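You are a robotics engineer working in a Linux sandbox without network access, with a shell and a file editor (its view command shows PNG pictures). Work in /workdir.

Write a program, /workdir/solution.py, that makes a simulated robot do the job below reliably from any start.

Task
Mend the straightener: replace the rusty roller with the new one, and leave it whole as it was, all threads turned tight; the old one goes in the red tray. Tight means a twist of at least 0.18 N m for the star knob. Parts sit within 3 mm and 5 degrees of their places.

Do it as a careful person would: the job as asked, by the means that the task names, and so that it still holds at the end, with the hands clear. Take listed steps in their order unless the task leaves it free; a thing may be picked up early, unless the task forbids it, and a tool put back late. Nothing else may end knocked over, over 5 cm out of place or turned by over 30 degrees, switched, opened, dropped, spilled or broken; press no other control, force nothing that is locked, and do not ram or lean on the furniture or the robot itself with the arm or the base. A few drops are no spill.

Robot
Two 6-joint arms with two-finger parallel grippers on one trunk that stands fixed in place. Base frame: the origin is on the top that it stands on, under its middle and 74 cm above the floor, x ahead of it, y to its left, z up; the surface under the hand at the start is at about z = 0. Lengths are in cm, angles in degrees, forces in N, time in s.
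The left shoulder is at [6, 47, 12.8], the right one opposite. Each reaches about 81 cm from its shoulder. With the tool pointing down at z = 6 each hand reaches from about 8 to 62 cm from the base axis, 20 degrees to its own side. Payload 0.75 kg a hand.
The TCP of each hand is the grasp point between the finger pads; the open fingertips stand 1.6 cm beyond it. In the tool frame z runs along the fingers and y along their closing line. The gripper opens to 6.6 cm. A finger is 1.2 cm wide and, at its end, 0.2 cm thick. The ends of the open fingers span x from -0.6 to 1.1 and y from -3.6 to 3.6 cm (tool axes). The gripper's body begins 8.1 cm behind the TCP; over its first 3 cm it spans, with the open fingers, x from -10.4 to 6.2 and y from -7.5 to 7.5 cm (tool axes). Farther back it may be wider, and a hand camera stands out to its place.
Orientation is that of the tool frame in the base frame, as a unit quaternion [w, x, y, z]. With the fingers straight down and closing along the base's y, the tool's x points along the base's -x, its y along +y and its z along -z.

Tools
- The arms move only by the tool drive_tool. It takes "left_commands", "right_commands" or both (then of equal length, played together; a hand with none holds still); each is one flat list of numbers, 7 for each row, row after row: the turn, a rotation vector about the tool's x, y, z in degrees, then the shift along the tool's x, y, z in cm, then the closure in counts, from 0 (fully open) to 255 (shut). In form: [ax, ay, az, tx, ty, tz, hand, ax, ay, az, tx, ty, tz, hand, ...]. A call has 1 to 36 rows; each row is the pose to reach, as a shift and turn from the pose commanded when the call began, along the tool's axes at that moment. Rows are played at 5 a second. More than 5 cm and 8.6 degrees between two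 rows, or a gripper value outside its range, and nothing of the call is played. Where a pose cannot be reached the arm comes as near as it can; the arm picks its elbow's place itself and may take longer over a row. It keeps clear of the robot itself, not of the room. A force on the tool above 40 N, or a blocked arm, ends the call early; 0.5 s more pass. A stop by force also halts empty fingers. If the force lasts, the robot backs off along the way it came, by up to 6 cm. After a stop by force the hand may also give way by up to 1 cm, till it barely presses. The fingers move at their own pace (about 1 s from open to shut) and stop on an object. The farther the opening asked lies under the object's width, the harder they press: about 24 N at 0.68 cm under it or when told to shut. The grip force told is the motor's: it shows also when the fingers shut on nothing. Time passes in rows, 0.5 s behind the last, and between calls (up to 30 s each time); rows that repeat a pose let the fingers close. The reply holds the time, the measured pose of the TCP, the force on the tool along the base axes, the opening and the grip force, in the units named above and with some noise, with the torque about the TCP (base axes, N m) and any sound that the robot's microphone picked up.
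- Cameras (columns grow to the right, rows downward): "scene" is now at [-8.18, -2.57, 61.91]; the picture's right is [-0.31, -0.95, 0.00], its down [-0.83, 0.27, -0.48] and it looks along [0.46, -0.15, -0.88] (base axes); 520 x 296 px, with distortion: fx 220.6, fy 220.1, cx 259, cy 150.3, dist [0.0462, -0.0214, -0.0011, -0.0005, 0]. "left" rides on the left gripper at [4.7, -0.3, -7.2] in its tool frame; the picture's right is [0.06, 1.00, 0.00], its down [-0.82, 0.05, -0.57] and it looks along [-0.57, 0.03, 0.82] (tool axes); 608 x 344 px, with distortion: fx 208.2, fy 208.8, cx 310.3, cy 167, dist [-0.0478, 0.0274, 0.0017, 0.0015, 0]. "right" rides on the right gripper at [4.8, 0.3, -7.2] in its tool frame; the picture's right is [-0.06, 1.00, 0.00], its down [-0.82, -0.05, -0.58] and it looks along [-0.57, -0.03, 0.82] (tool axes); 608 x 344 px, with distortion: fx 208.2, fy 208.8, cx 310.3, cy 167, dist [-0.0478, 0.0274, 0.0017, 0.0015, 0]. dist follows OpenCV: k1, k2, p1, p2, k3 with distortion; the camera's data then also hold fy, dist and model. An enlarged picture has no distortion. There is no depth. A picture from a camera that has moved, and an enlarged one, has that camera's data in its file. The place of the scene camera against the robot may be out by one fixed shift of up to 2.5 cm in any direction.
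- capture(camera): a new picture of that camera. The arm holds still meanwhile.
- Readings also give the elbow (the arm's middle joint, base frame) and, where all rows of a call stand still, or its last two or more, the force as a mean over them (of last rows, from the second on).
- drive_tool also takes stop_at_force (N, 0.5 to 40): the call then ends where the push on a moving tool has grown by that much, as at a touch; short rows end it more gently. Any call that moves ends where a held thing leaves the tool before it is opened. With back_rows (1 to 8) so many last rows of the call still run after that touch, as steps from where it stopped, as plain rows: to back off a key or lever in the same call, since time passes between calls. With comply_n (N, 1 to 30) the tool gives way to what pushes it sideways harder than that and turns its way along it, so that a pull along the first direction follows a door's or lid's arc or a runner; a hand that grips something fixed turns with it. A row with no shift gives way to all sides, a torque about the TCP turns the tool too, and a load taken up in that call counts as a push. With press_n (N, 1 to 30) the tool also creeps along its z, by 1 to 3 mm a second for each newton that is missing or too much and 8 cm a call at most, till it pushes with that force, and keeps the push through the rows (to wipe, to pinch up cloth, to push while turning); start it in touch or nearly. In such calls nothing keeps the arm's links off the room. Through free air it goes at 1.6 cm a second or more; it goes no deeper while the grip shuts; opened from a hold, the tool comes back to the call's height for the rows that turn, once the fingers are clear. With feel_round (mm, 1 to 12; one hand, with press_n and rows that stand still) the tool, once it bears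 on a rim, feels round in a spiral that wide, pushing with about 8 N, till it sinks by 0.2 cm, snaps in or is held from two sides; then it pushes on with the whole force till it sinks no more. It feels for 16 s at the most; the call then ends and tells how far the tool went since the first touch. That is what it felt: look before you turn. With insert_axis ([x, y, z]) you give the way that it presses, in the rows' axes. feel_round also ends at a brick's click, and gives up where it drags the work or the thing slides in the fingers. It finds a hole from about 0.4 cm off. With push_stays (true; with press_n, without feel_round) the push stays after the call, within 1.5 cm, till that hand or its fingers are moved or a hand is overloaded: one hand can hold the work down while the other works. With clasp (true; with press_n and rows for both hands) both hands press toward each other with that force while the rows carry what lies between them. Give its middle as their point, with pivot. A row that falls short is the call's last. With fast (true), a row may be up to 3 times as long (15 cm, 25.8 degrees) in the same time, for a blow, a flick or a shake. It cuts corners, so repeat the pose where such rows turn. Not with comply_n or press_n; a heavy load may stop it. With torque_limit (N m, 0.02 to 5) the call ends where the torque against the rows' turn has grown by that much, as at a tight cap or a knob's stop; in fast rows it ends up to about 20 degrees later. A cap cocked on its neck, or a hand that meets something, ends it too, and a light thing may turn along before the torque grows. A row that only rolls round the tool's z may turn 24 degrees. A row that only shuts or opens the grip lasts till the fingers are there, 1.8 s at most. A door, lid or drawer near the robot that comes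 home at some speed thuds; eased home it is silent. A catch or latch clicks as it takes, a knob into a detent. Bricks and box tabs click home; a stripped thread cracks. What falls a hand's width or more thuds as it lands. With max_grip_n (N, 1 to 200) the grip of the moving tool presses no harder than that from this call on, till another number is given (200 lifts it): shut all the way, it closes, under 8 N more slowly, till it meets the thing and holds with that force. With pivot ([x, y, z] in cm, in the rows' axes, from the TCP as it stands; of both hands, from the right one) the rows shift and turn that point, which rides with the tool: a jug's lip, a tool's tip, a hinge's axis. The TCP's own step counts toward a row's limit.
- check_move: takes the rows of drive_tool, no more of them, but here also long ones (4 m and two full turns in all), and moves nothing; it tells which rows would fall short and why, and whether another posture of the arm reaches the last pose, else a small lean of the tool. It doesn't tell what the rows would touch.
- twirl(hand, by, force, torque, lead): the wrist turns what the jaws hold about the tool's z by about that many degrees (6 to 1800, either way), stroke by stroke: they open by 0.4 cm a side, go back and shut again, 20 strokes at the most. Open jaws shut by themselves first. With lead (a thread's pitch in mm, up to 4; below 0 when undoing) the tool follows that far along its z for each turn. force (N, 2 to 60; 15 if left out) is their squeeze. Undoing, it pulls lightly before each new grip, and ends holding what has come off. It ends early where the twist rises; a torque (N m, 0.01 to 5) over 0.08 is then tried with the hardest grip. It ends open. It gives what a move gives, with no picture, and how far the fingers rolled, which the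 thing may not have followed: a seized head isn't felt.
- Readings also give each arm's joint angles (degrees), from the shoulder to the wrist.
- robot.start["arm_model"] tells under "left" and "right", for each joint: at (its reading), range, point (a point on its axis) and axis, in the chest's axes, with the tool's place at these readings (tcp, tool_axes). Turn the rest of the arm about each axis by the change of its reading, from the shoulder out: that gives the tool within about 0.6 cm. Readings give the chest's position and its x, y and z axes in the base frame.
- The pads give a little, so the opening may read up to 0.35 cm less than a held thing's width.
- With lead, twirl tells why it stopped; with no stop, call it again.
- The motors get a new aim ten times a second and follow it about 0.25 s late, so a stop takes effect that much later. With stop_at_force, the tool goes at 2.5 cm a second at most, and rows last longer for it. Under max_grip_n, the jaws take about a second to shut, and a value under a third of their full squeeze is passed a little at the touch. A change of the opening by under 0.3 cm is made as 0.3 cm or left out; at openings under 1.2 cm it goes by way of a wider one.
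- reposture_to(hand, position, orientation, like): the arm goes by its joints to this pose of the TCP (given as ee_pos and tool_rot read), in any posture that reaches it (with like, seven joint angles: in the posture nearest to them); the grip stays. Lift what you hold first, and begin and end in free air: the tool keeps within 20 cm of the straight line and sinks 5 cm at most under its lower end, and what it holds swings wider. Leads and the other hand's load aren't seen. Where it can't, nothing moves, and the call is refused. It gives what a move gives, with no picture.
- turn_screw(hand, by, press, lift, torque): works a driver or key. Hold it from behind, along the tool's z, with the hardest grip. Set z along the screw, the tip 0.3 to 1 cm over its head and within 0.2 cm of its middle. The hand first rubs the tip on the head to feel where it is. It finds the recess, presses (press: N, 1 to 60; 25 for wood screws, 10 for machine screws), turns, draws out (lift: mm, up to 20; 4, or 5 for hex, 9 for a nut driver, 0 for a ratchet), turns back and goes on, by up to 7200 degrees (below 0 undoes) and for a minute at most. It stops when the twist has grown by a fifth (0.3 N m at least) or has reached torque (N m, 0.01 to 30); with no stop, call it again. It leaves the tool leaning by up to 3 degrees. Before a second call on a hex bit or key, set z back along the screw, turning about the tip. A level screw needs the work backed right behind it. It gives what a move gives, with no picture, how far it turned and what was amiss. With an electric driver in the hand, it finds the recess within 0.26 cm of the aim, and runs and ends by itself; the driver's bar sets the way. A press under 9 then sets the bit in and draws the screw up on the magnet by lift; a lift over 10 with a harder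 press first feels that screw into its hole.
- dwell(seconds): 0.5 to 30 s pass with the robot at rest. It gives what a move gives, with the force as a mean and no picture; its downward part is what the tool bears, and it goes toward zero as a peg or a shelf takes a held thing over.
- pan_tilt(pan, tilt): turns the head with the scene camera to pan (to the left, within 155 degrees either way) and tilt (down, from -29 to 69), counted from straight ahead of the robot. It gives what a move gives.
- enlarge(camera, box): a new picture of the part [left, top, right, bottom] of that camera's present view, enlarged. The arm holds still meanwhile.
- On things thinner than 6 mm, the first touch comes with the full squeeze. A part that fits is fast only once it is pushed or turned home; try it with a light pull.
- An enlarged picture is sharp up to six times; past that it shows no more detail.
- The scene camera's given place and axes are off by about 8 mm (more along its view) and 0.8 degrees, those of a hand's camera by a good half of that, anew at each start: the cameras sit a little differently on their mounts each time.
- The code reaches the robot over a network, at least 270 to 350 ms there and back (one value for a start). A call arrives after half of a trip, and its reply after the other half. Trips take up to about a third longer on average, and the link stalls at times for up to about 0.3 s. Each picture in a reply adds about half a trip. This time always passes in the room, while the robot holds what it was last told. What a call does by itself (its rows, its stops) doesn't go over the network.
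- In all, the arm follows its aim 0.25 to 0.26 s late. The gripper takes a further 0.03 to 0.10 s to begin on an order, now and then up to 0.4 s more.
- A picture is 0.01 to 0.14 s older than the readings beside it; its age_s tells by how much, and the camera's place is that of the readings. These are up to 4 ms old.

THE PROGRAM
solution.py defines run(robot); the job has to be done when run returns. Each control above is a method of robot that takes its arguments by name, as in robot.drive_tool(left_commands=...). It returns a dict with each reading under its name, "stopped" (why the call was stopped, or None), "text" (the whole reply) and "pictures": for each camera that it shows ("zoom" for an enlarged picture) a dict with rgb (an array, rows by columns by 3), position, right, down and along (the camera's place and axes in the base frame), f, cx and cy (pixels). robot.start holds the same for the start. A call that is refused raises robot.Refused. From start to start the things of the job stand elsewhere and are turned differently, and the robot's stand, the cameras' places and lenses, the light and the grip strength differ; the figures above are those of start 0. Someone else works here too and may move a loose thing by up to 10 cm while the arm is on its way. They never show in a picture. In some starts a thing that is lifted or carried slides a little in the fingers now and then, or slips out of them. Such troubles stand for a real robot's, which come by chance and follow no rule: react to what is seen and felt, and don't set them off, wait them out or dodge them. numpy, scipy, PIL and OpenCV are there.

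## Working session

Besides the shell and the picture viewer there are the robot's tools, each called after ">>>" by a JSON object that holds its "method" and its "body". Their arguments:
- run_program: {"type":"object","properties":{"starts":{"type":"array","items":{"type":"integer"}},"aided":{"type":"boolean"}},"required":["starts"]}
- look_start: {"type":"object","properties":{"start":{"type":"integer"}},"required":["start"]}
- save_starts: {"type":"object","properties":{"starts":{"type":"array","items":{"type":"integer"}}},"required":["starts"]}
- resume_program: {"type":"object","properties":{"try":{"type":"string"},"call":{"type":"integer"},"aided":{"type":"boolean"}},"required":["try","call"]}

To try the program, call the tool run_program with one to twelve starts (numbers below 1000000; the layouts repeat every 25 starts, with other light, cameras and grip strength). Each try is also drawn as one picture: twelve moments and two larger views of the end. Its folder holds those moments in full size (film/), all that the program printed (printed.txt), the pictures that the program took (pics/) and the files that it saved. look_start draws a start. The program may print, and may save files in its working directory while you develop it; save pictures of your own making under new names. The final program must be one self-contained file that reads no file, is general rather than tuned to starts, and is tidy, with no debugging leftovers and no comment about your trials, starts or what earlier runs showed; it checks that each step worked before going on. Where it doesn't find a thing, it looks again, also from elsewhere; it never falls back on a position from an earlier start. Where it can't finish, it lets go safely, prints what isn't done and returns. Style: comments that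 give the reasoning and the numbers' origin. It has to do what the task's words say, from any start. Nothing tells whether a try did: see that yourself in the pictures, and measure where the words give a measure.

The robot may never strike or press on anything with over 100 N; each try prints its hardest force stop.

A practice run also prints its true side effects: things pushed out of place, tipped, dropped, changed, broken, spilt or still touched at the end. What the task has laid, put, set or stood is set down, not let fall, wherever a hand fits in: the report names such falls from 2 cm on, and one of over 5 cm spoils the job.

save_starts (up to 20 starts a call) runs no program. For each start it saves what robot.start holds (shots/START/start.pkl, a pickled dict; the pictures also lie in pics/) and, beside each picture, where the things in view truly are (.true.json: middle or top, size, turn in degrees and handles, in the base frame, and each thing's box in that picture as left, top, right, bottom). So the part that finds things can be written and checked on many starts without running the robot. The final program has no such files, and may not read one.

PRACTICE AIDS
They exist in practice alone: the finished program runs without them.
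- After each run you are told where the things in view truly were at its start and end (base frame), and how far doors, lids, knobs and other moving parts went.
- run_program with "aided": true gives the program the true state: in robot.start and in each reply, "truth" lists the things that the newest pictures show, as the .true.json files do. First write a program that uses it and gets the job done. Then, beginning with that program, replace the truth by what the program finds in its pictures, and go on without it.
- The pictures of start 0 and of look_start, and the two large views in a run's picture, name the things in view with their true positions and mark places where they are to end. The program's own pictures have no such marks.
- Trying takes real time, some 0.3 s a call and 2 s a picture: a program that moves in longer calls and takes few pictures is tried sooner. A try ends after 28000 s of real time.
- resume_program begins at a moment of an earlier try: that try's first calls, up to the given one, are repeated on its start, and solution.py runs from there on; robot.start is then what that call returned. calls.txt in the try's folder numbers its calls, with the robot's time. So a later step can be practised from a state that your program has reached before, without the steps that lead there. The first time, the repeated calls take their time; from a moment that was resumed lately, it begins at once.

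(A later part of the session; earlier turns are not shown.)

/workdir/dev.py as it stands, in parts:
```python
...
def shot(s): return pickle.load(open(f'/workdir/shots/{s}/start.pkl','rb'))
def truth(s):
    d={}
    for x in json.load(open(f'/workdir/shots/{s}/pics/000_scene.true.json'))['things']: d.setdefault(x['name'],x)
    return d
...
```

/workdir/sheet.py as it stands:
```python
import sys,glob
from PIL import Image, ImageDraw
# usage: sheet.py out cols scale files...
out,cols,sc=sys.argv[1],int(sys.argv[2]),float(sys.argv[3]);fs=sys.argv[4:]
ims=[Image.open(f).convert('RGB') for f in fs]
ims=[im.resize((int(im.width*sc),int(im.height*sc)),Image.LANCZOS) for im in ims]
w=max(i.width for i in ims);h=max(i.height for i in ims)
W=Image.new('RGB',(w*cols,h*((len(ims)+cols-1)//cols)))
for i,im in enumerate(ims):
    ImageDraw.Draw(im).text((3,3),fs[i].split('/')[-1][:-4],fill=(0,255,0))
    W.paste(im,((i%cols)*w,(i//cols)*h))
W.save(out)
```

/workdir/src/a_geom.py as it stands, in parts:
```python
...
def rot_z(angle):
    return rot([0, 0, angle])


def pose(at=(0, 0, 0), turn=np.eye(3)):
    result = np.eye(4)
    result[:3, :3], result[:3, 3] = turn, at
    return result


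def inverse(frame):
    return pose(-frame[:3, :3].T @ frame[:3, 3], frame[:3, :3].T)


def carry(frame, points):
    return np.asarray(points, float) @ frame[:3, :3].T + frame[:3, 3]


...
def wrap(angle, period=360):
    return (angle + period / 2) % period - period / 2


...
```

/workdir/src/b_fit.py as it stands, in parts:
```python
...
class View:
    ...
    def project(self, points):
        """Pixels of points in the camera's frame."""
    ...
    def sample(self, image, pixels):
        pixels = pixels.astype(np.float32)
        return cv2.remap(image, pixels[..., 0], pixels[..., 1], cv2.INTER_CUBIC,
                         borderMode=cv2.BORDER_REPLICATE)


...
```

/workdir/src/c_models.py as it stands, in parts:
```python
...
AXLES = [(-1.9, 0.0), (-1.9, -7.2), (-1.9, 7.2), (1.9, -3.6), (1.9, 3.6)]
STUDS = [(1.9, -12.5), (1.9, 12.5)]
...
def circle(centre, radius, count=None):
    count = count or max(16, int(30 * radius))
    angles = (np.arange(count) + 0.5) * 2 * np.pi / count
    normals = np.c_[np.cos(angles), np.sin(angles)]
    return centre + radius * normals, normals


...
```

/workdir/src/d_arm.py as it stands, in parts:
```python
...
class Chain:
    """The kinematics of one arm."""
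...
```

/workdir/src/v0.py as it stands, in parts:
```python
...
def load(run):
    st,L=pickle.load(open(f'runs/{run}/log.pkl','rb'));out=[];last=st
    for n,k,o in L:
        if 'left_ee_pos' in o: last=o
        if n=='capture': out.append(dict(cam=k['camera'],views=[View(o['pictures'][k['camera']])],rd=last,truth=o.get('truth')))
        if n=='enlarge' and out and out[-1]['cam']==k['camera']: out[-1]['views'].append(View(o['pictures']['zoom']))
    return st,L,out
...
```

View /workdir/tmp/a.png

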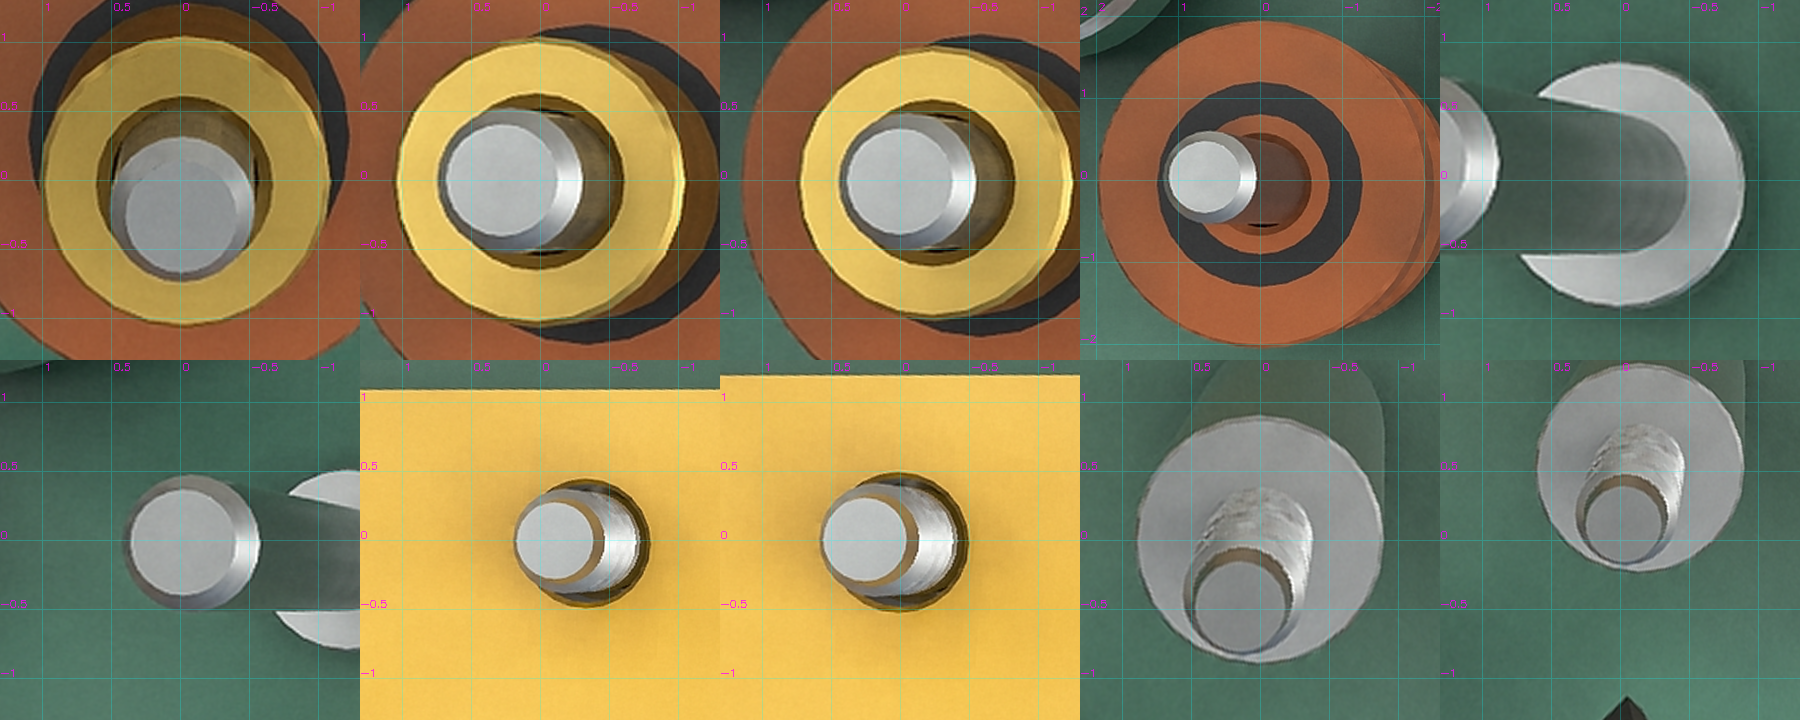

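```bash
cd /workdir; cat > tmp/l1.py <<'EOF'
exec(open('/workdir/dev.py').read())
for s in range(25):
    t=truth(s);L=[v for k,v in t.items() if 'leaf' in k or 'sheet' in k or 'card' in k]
    if s==0: print({k:{a:b for a,b in v.items() if a!='box'} for k,v in t.items()})
    M=t['bridge plate']['centre'];n=t.get('new roller',{}).get('centre')
    if L:
        l=L[0];F=pose((*l['centre'][:2],0),rot_z(wrap(l['yaw'],90)));I=inverse(F)
        pts=[(15.9,M[1]-12.5,0),(15.9,M[1]+12.5,0)]+([n] if n else [])
        q=carry(I,pts);print(s,M[1],n,l['centre'],round(wrap(l['yaw'],90)),'front gap',-q[:,0]-9.65,'y',q[:,1])
    else: print(s,M,n,list(t))
c=Chain(shot(0),'right');print(c.limits,c.points,c.axes,c.home)
EOF
python3 tmp/l1.py; python3 sheet.py tmp/a.png 3 1.15 shots/{0,2,3,5,7,8,12,13,17}/pics/000_scene.png
```

```text
{'roller': {'name': 'roller', 'centre': [12.1, -2.8, 3.4], 'size': [4.0, 4.0, 2.0], 'yaw': -90.0, 'tilt': 0, 'foot_top_z': [2.4, 4.4]}, 'new roller': {'name': 'new roller', 'centre': [3.5, -20.9, 1.0], 'size': [4.0, 4.0, 2.0], 'yaw': -82.0, 'tilt': 0, 'foot_top_z': [0.0, 2.0]}, 'bridge plate': {'name': 'bridge plate', 'centre': [14.1, -10.0, 6.8], 'size': [27.8, 6.0, 2.6], 'yaw': -90.0, 'tilt': 0, 'foot_top_z': [5.5, 8.1], 'handles': [[14.0, -10.0, 7.2]]}, 'star knob': {'name': 'star knob', 'centre': [15.9, 2.5, 7.1], 'size': [3.5, 3.5, 2.1], 'yaw': -90.0, 'tilt': 0, 'foot_top_z': [6.1, 8.2]}, 'rusty roller': {'name': 'rusty roller', 'centre': [12.1, -10.0, 3.4], 'size': [4.0, 4.0, 2.0], 'yaw': -90.0, 'tilt': 0, 'foot_top_z': [2.4, 4.4]}, 'red tray': {'name': 'red tray', 'top': [15.0, 21.0, 0.4], 'size': [12.0, 10.0], 'yaw': -90.0}, 'leaflet': {'name': 'leaflet', 'centre': [34.7, -0.2, 13.3], 'size': [42.0, 19.3, 26.5], 'yaw': -98.0, 'tilt': 0, 'foot_top_z':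 [0.0, 26.5]}}
0 -10.0 [3.5, -20.9, 1.0] [34.7, -0.2, 13.3] -8 front gap [ 5.86  9.34 18.37] y [-24.7    0.06 -24.84]
1 -10.0 [3.6, -21.9, 1.0] [38.1, -4.4, 13.3] -11 front gap [ 8.69 13.46 20.88] y [-22.     2.54 -23.76]
2 -10.0 [-2.6, -31.9, 1.0] [38.8, -9.7, 13.3] 11 front gap [15.27 10.5  35.23] y [ -8.2   16.35 -13.89]
3 -10.0 [5.7, -31.6, 1.0] [40.3, -1.1, 13.3] -8 front gap [11.53 15.01 20.37] y [-24.59   0.17 -35.02]
4 -10.0 [2.5, -22.4, 1.0] [43.1, -3.2, 13.3] 0 front gap [17.55 17.55 30.95] y [-19.3   5.7 -19.2]
5 -10.0 [8.4, -34.4, 1.0] [42.6, -0.7, 13.3] -2 front gap [16.27 17.15 23.35] y [-22.72   2.27 -34.87]
6 -10.0 [22.4, -11.7, 1.0] [42.1, -13.7, 13.3] 16 front gap [17.96 11.07  8.74] y [-1.24 22.79  7.35]
7 -10.0 [3.1, -25.6, 1.0] [35.2, 1.0, 13.3] -3 front gap [ 8.39  9.7  21.01] y [-24.48   0.49 -28.24]
8 -10.0 [2.4, -16.1, 1.0] [41.2, -20.1, 13.3] 12 front gap [15.6  10.4  27.47] y [ 2.91 27.37 11.98]
9 -10.0 [0.7, -18.7, 1.0] [38.8, -6.1, 13.3] 6 front gap [14.84 12.23 29.56] y [-13.92  10.95  -8.55]
10 -10.0 [12.1, -32.1, 1.0] [41.0, -7.5, 13.3] -13 front gap [11.43 17.06 12.98] y [-20.26   4.1  -30.47]
11 -10.0 [24.7, -27.8, 1.0] [40.7, -14.2, 13.3] 5 front gap [15.78 13.6   7.47] y [ -6.11  18.8  -12.15]
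12 -5.0 [22.7, -5.8, 1.0] [41.6, -8.1, 13.3] -10 front gap [14.03 18.37  9.36] y [-13.72  10.9   -1.02]
13 -5.0 [1.0, -14.9, 1.0] [39.2, -4.8, 13.3] -3 front gap [12.95 14.26 27.97] y [-13.9   11.06 -12.09]
14 [14.1, -10.0, 6.8] [-1.4, -13.8, 1.0] ['roller', 'new roller', 'bridge plate', 'star knob', 'rusty roller', 'red tray']
15 [14.1, -10.0, 6.8] [23.4, -24.3, 1.0] ['roller', 'new roller', 'bridge plate', 'star knob', 'rusty roller', 'red tray']
16 [14.1, -10.0, 6.8] [1.8, -12.2, 1.0] ['roller', 'new roller', 'bridge plate', 'star knob', 'rusty roller', 'red tray']
17 -10.0 [21.6, -28.4, 1.0] [35.4, -1.4, 13.3] 0 front gap [9.85 9.85 4.15] y [-21.1   3.9 -27. ]
18 -10.0 [25.3, -19.1, 1.0] [43.2, -18.4, 13.3] 9 front gap [17.96 14.04  8.14] y [ 0.22 24.91  2.11]
19 -10.0 [1.3, -24.2, 1.0] [38.8, -5.3, 13.3] -6 front gap [11.33 13.94 25.67] y [-19.5    5.36 -22.72]
20 -5.0 [1.3, -11.2, 1.0] [36.0, -7.7, 13.3] -5 front gap [ 9.52 11.7  24.61] y [-11.51  13.39  -6.51]
21 -10.0 [-3.9, -35.2, 1.0] [37.5, 0.7, 13.3] -14 front gap [ 5.7  11.74 21.84] y [-27.74  -3.48 -44.85]
22 -5.0 [22.9, -8.8, 1.0] [37.4, -1.4, 13.3] -1 front gap [11.57 12.    4.72] y [-16.47   8.52  -7.65]
23 -10.0 [1.0, -22.5, 1.0] [42.9, -10.9, 13.3] -13 front gap [14.05 19.67 28.57] y [-17.38   6.98 -20.73]
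24 -5.0 [26.2, -11.0, 1.0] [43.9, -10.4, 13.3] 9 front gap [19.12 15.21  7.93] y [-2.63 22.06  2.18]
[[-175.  175.]
 [-104.   70.]
 [   2.  178.]
 [-175.  175.]
 [-105.  126.]
 [-175.  175.]] [[  6.   -47.     8.  ]
 [  6.   -47.    12.8 ]
 [  6.96 -46.7   43.37]
 [ 25.7  -40.83  47.19]
 [ 35.06 -37.89  49.09]
 [ 34.88 -37.96  38.62]] [[ 0.    0.    1.  ]
 [-0.3   0.95  0.  ]
 [-0.3   0.95  0.  ]
 [ 0.94  0.29  0.19]
 [-0.3   0.95 -0.  ]
 [-0.02 -0.01 -1.  ]] [ 17.41  -9.33  88.34  -0.06 102.09  17.2 ]
```

View /workdir/tmp/a.png

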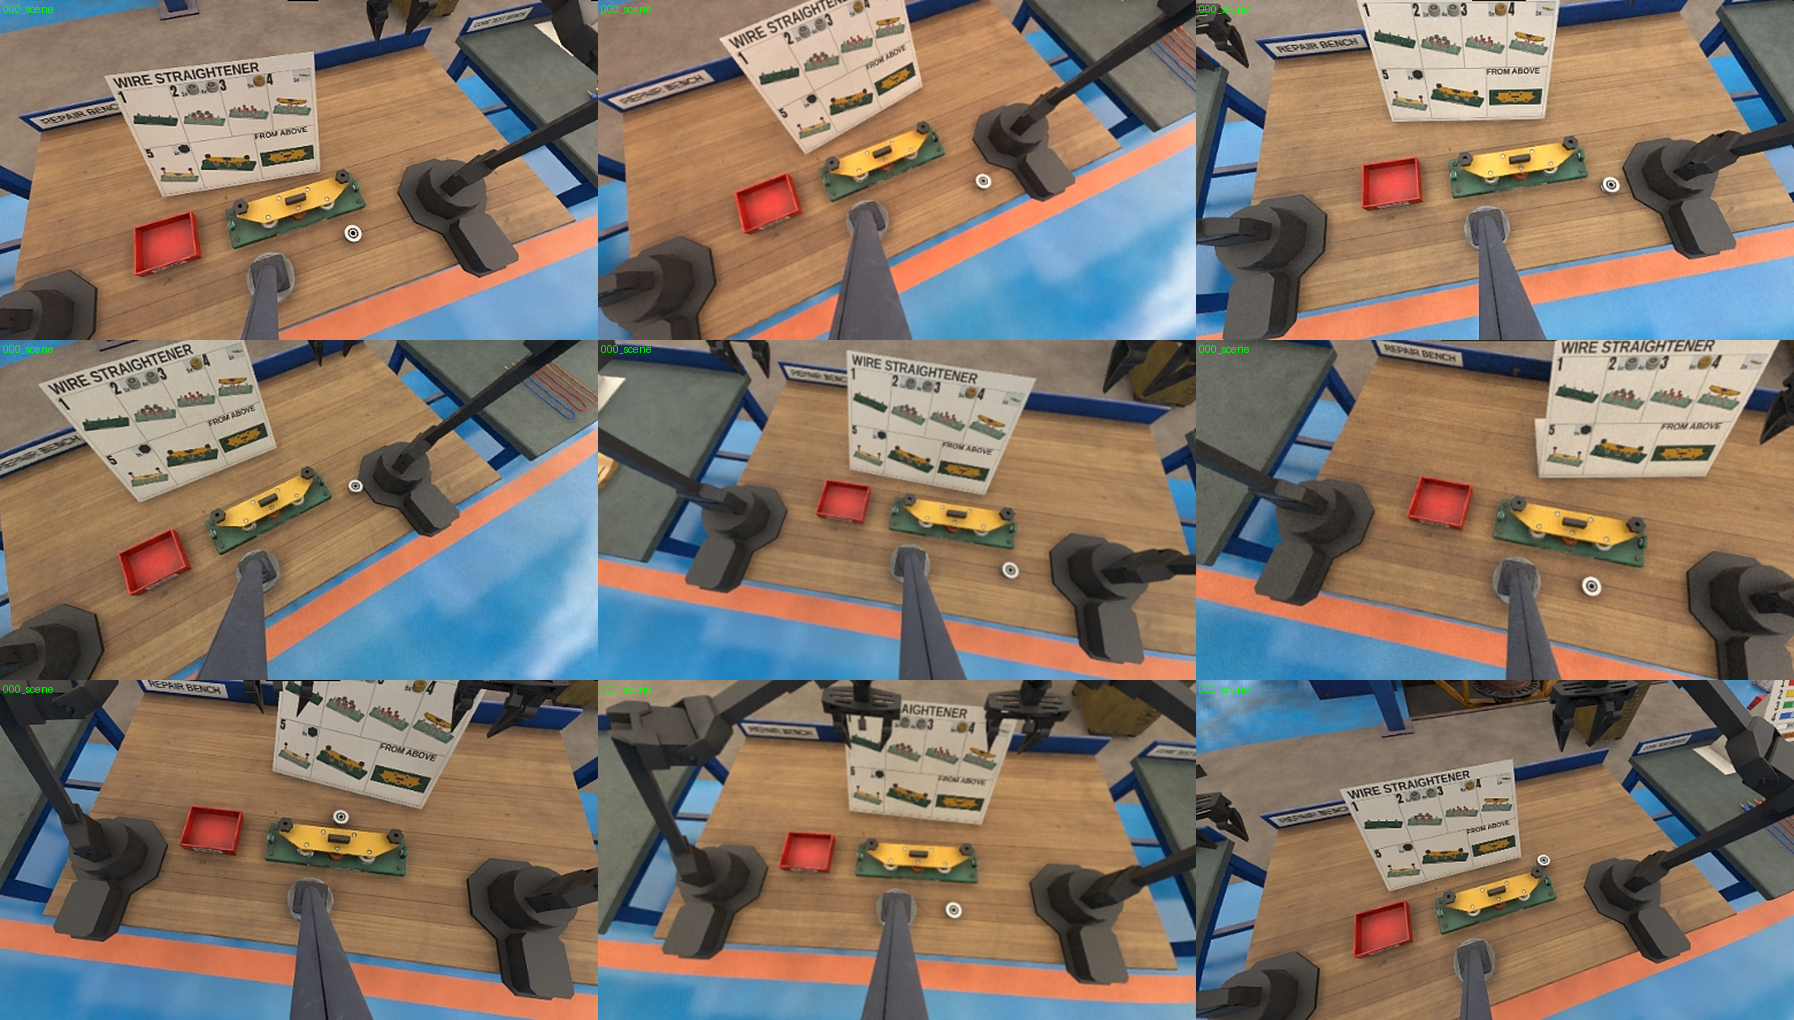

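```bash
cd /workdir; cat > tmp/m2.py <<'EOF'
exec(open('/workdir/dev.py').read())
from scipy.optimize import least_squares
res=pickle.load(open('tmp/m1.pkl','rb'))
def ring(v,f,c,z,r,ch,sg,reach=.06):
    p,n=circle(np.array(c),r,90);out=[]
    for it in range(2):
        off=np.linspace(-reach,reach,41);P=p[:,None]+off[None,:,None]*n[:,None];P=np.concatenate([P,np.full(P.shape[:2]+(1,),z)],-1)
        val=v.sample(v.channels[ch],v.project(carry(f,P)));st=(val[:,:-2]-val[:,2:])*sg;b=st.argmax(1);ok=st.max(1)>.008
        d=off[1:-1][b];s=least_squares(lambda q:(d-q[0]-n@q[1:])[ok],[0,0,0],loss='cauchy',f_scale=.004)
        good=(np.abs(s.fun)<.01).sum()
    return f'r={r+s.x[0]:.3f} d={s.x[1]:.3f},{s.x[2]:.3f} n={good}'
A=AXLES[0]
for run in('010_start1','010_start4'):
    for nm,c,z,r,ch,sg in(('o180',A,5.4,1.0,'light',1),('o135',A,5.4,1.0,'light',1),('o90',A,5.4,1.0,'light',1),('o180',A,5.4,.62,'light',-1),('o135',A,5.4,.62,'light',-1),('o90',A,5.4,.62,'light',-1),
        ('nocol',A,4.4,1.24,'light',-1),('nocol',A,4.4,.82,'light',1),('nocol',A,4.4,.62,'light',-1),('nocol',A,4.4,1.96,'light',1),('nocol',A,4.4,2,'warm',1),('bare',A,2.4,.88,'light',1),('bare',A,6.05,.385,'light',1),('nocol',A,6.05,.385,'light',1),('stud',STUDS[0],6.9,.29,'light',1),('post',STUDS[0],6.9,.29,'light',1),('post',STUDS[0],5.5,.88,'light',1),('stud',STUDS[0],6.1,.5,'light',-1),('stud',STUDS[0],6.1,.5,'yellow',-1)):
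        v,w,f=res[run,nm];print(run,nm,z,ch,ring(v,f,c,z,r,ch,sg))
EOF
python3 tmp/m2.py; ls runs/010_start1/film; python3 sheet.py tmp/a.png 2 1 $(ls runs/010_start1/film/*.png | sed -n '2p;6p;10p;11p')
```

```text
010_start1 o180 5.4 light r=1.034 d=0.006,-0.024 n=68
010_start1 o135 5.4 light r=1.035 d=-0.025,-0.006 n=65
010_start1 o90 5.4 light r=1.003 d=-0.010,0.031 n=56
010_start1 o180 5.4 light r=0.636 d=-0.031,-0.028 n=72
010_start1 o135 5.4 light r=0.635 d=-0.053,0.019 n=69
010_start1 o90 5.4 light r=0.637 d=-0.011,0.031 n=71
010_start1 nocol 4.4 light r=1.248 d=-0.048,0.006 n=86
010_start1 nocol 4.4 light r=0.843 d=-0.039,0.002 n=69
010_start1 nocol 4.4 light r=0.630 d=-0.045,0.007 n=53
010_start1 nocol 4.4 light r=1.984 d=-0.030,-0.022 n=61
010_start1 nocol 4.4 warm r=2.002 d=-0.047,-0.015 n=70
010_start1 bare 2.4 light r=0.884 d=-0.036,-0.010 n=44
010_start1 bare 6.05 light r=0.380 d=-0.016,-0.020 n=78
010_start1 nocol 6.05 light r=0.380 d=-0.020,-0.025 n=77
010_start1 stud 6.9 light r=0.282 d=0.001,-0.006 n=90
010_start1 post 6.9 light r=0.281 d=0.012,0.007 n=73
010_start1 post 5.5 light r=0.888 d=0.012,0.006 n=75
010_start1 stud 6.1 light r=0.507 d=-0.015,0.015 n=75
010_start1 stud 6.1 yellow r=0.464 d=-0.012,0.023 n=36
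010_start4 o180 5.4 light r=1.034 d=0.006,-0.024 n=67
010_start4 o135 5.4 light r=1.031 d=0.005,-0.027 n=63
010_start4 o90 5.4 light r=1.006 d=-0.008,0.029 n=50
010_start4 o180 5.4 light r=0.633 d=-0.031,-0.032 n=68
010_start4 o135 5.4 light r=0.634 d=-0.023,0.003 n=68
010_start4 o90 5.4 light r=0.635 d=-0.009,0.032 n=66
010_start4 nocol 4.4 light r=1.246 d=0.012,0.008 n=74
010_start4 nocol 4.4 light r=0.848 d=0.010,0.005 n=65
010_start4 nocol 4.4 light r=0.626 d=0.013,0.003 n=58
010_start4 nocol 4.4 light r=1.982 d=0.025,-0.027 n=50
010_start4 nocol 4.4 warm r=2.002 d=0.016,-0.014 n=58
010_start4 bare 2.4 light r=0.883 d=-0.036,0.035 n=47
010_start4 bare 6.05 light r=0.381 d=-0.006,0.005 n=73
010_start4 nocol 6.05 light r=0.380 d=-0.015,-0.035 n=71
010_start4 stud 6.9 light r=0.283 d=-0.004,-0.006 n=90
010_start4 post 6.9 light r=0.283 d=0.013,-0.005 n=79
010_start4 post 5.5 light r=0.890 d=0.014,-0.005 n=67
010_start4 stud 6.1 light r=0.507 d=-0.019,0.019 n=68
010_start4 stud 6.1 yellow r=0.467 d=-0.012,0.027 n=35
00_0s.png
01_22s.png
02_42s.png
03_71s.png
04_88s.png
05_117s.png
06_142s.png
07_177s.png
08_210s.png
09_264s.png
10_310s.png
11_377s.png
```

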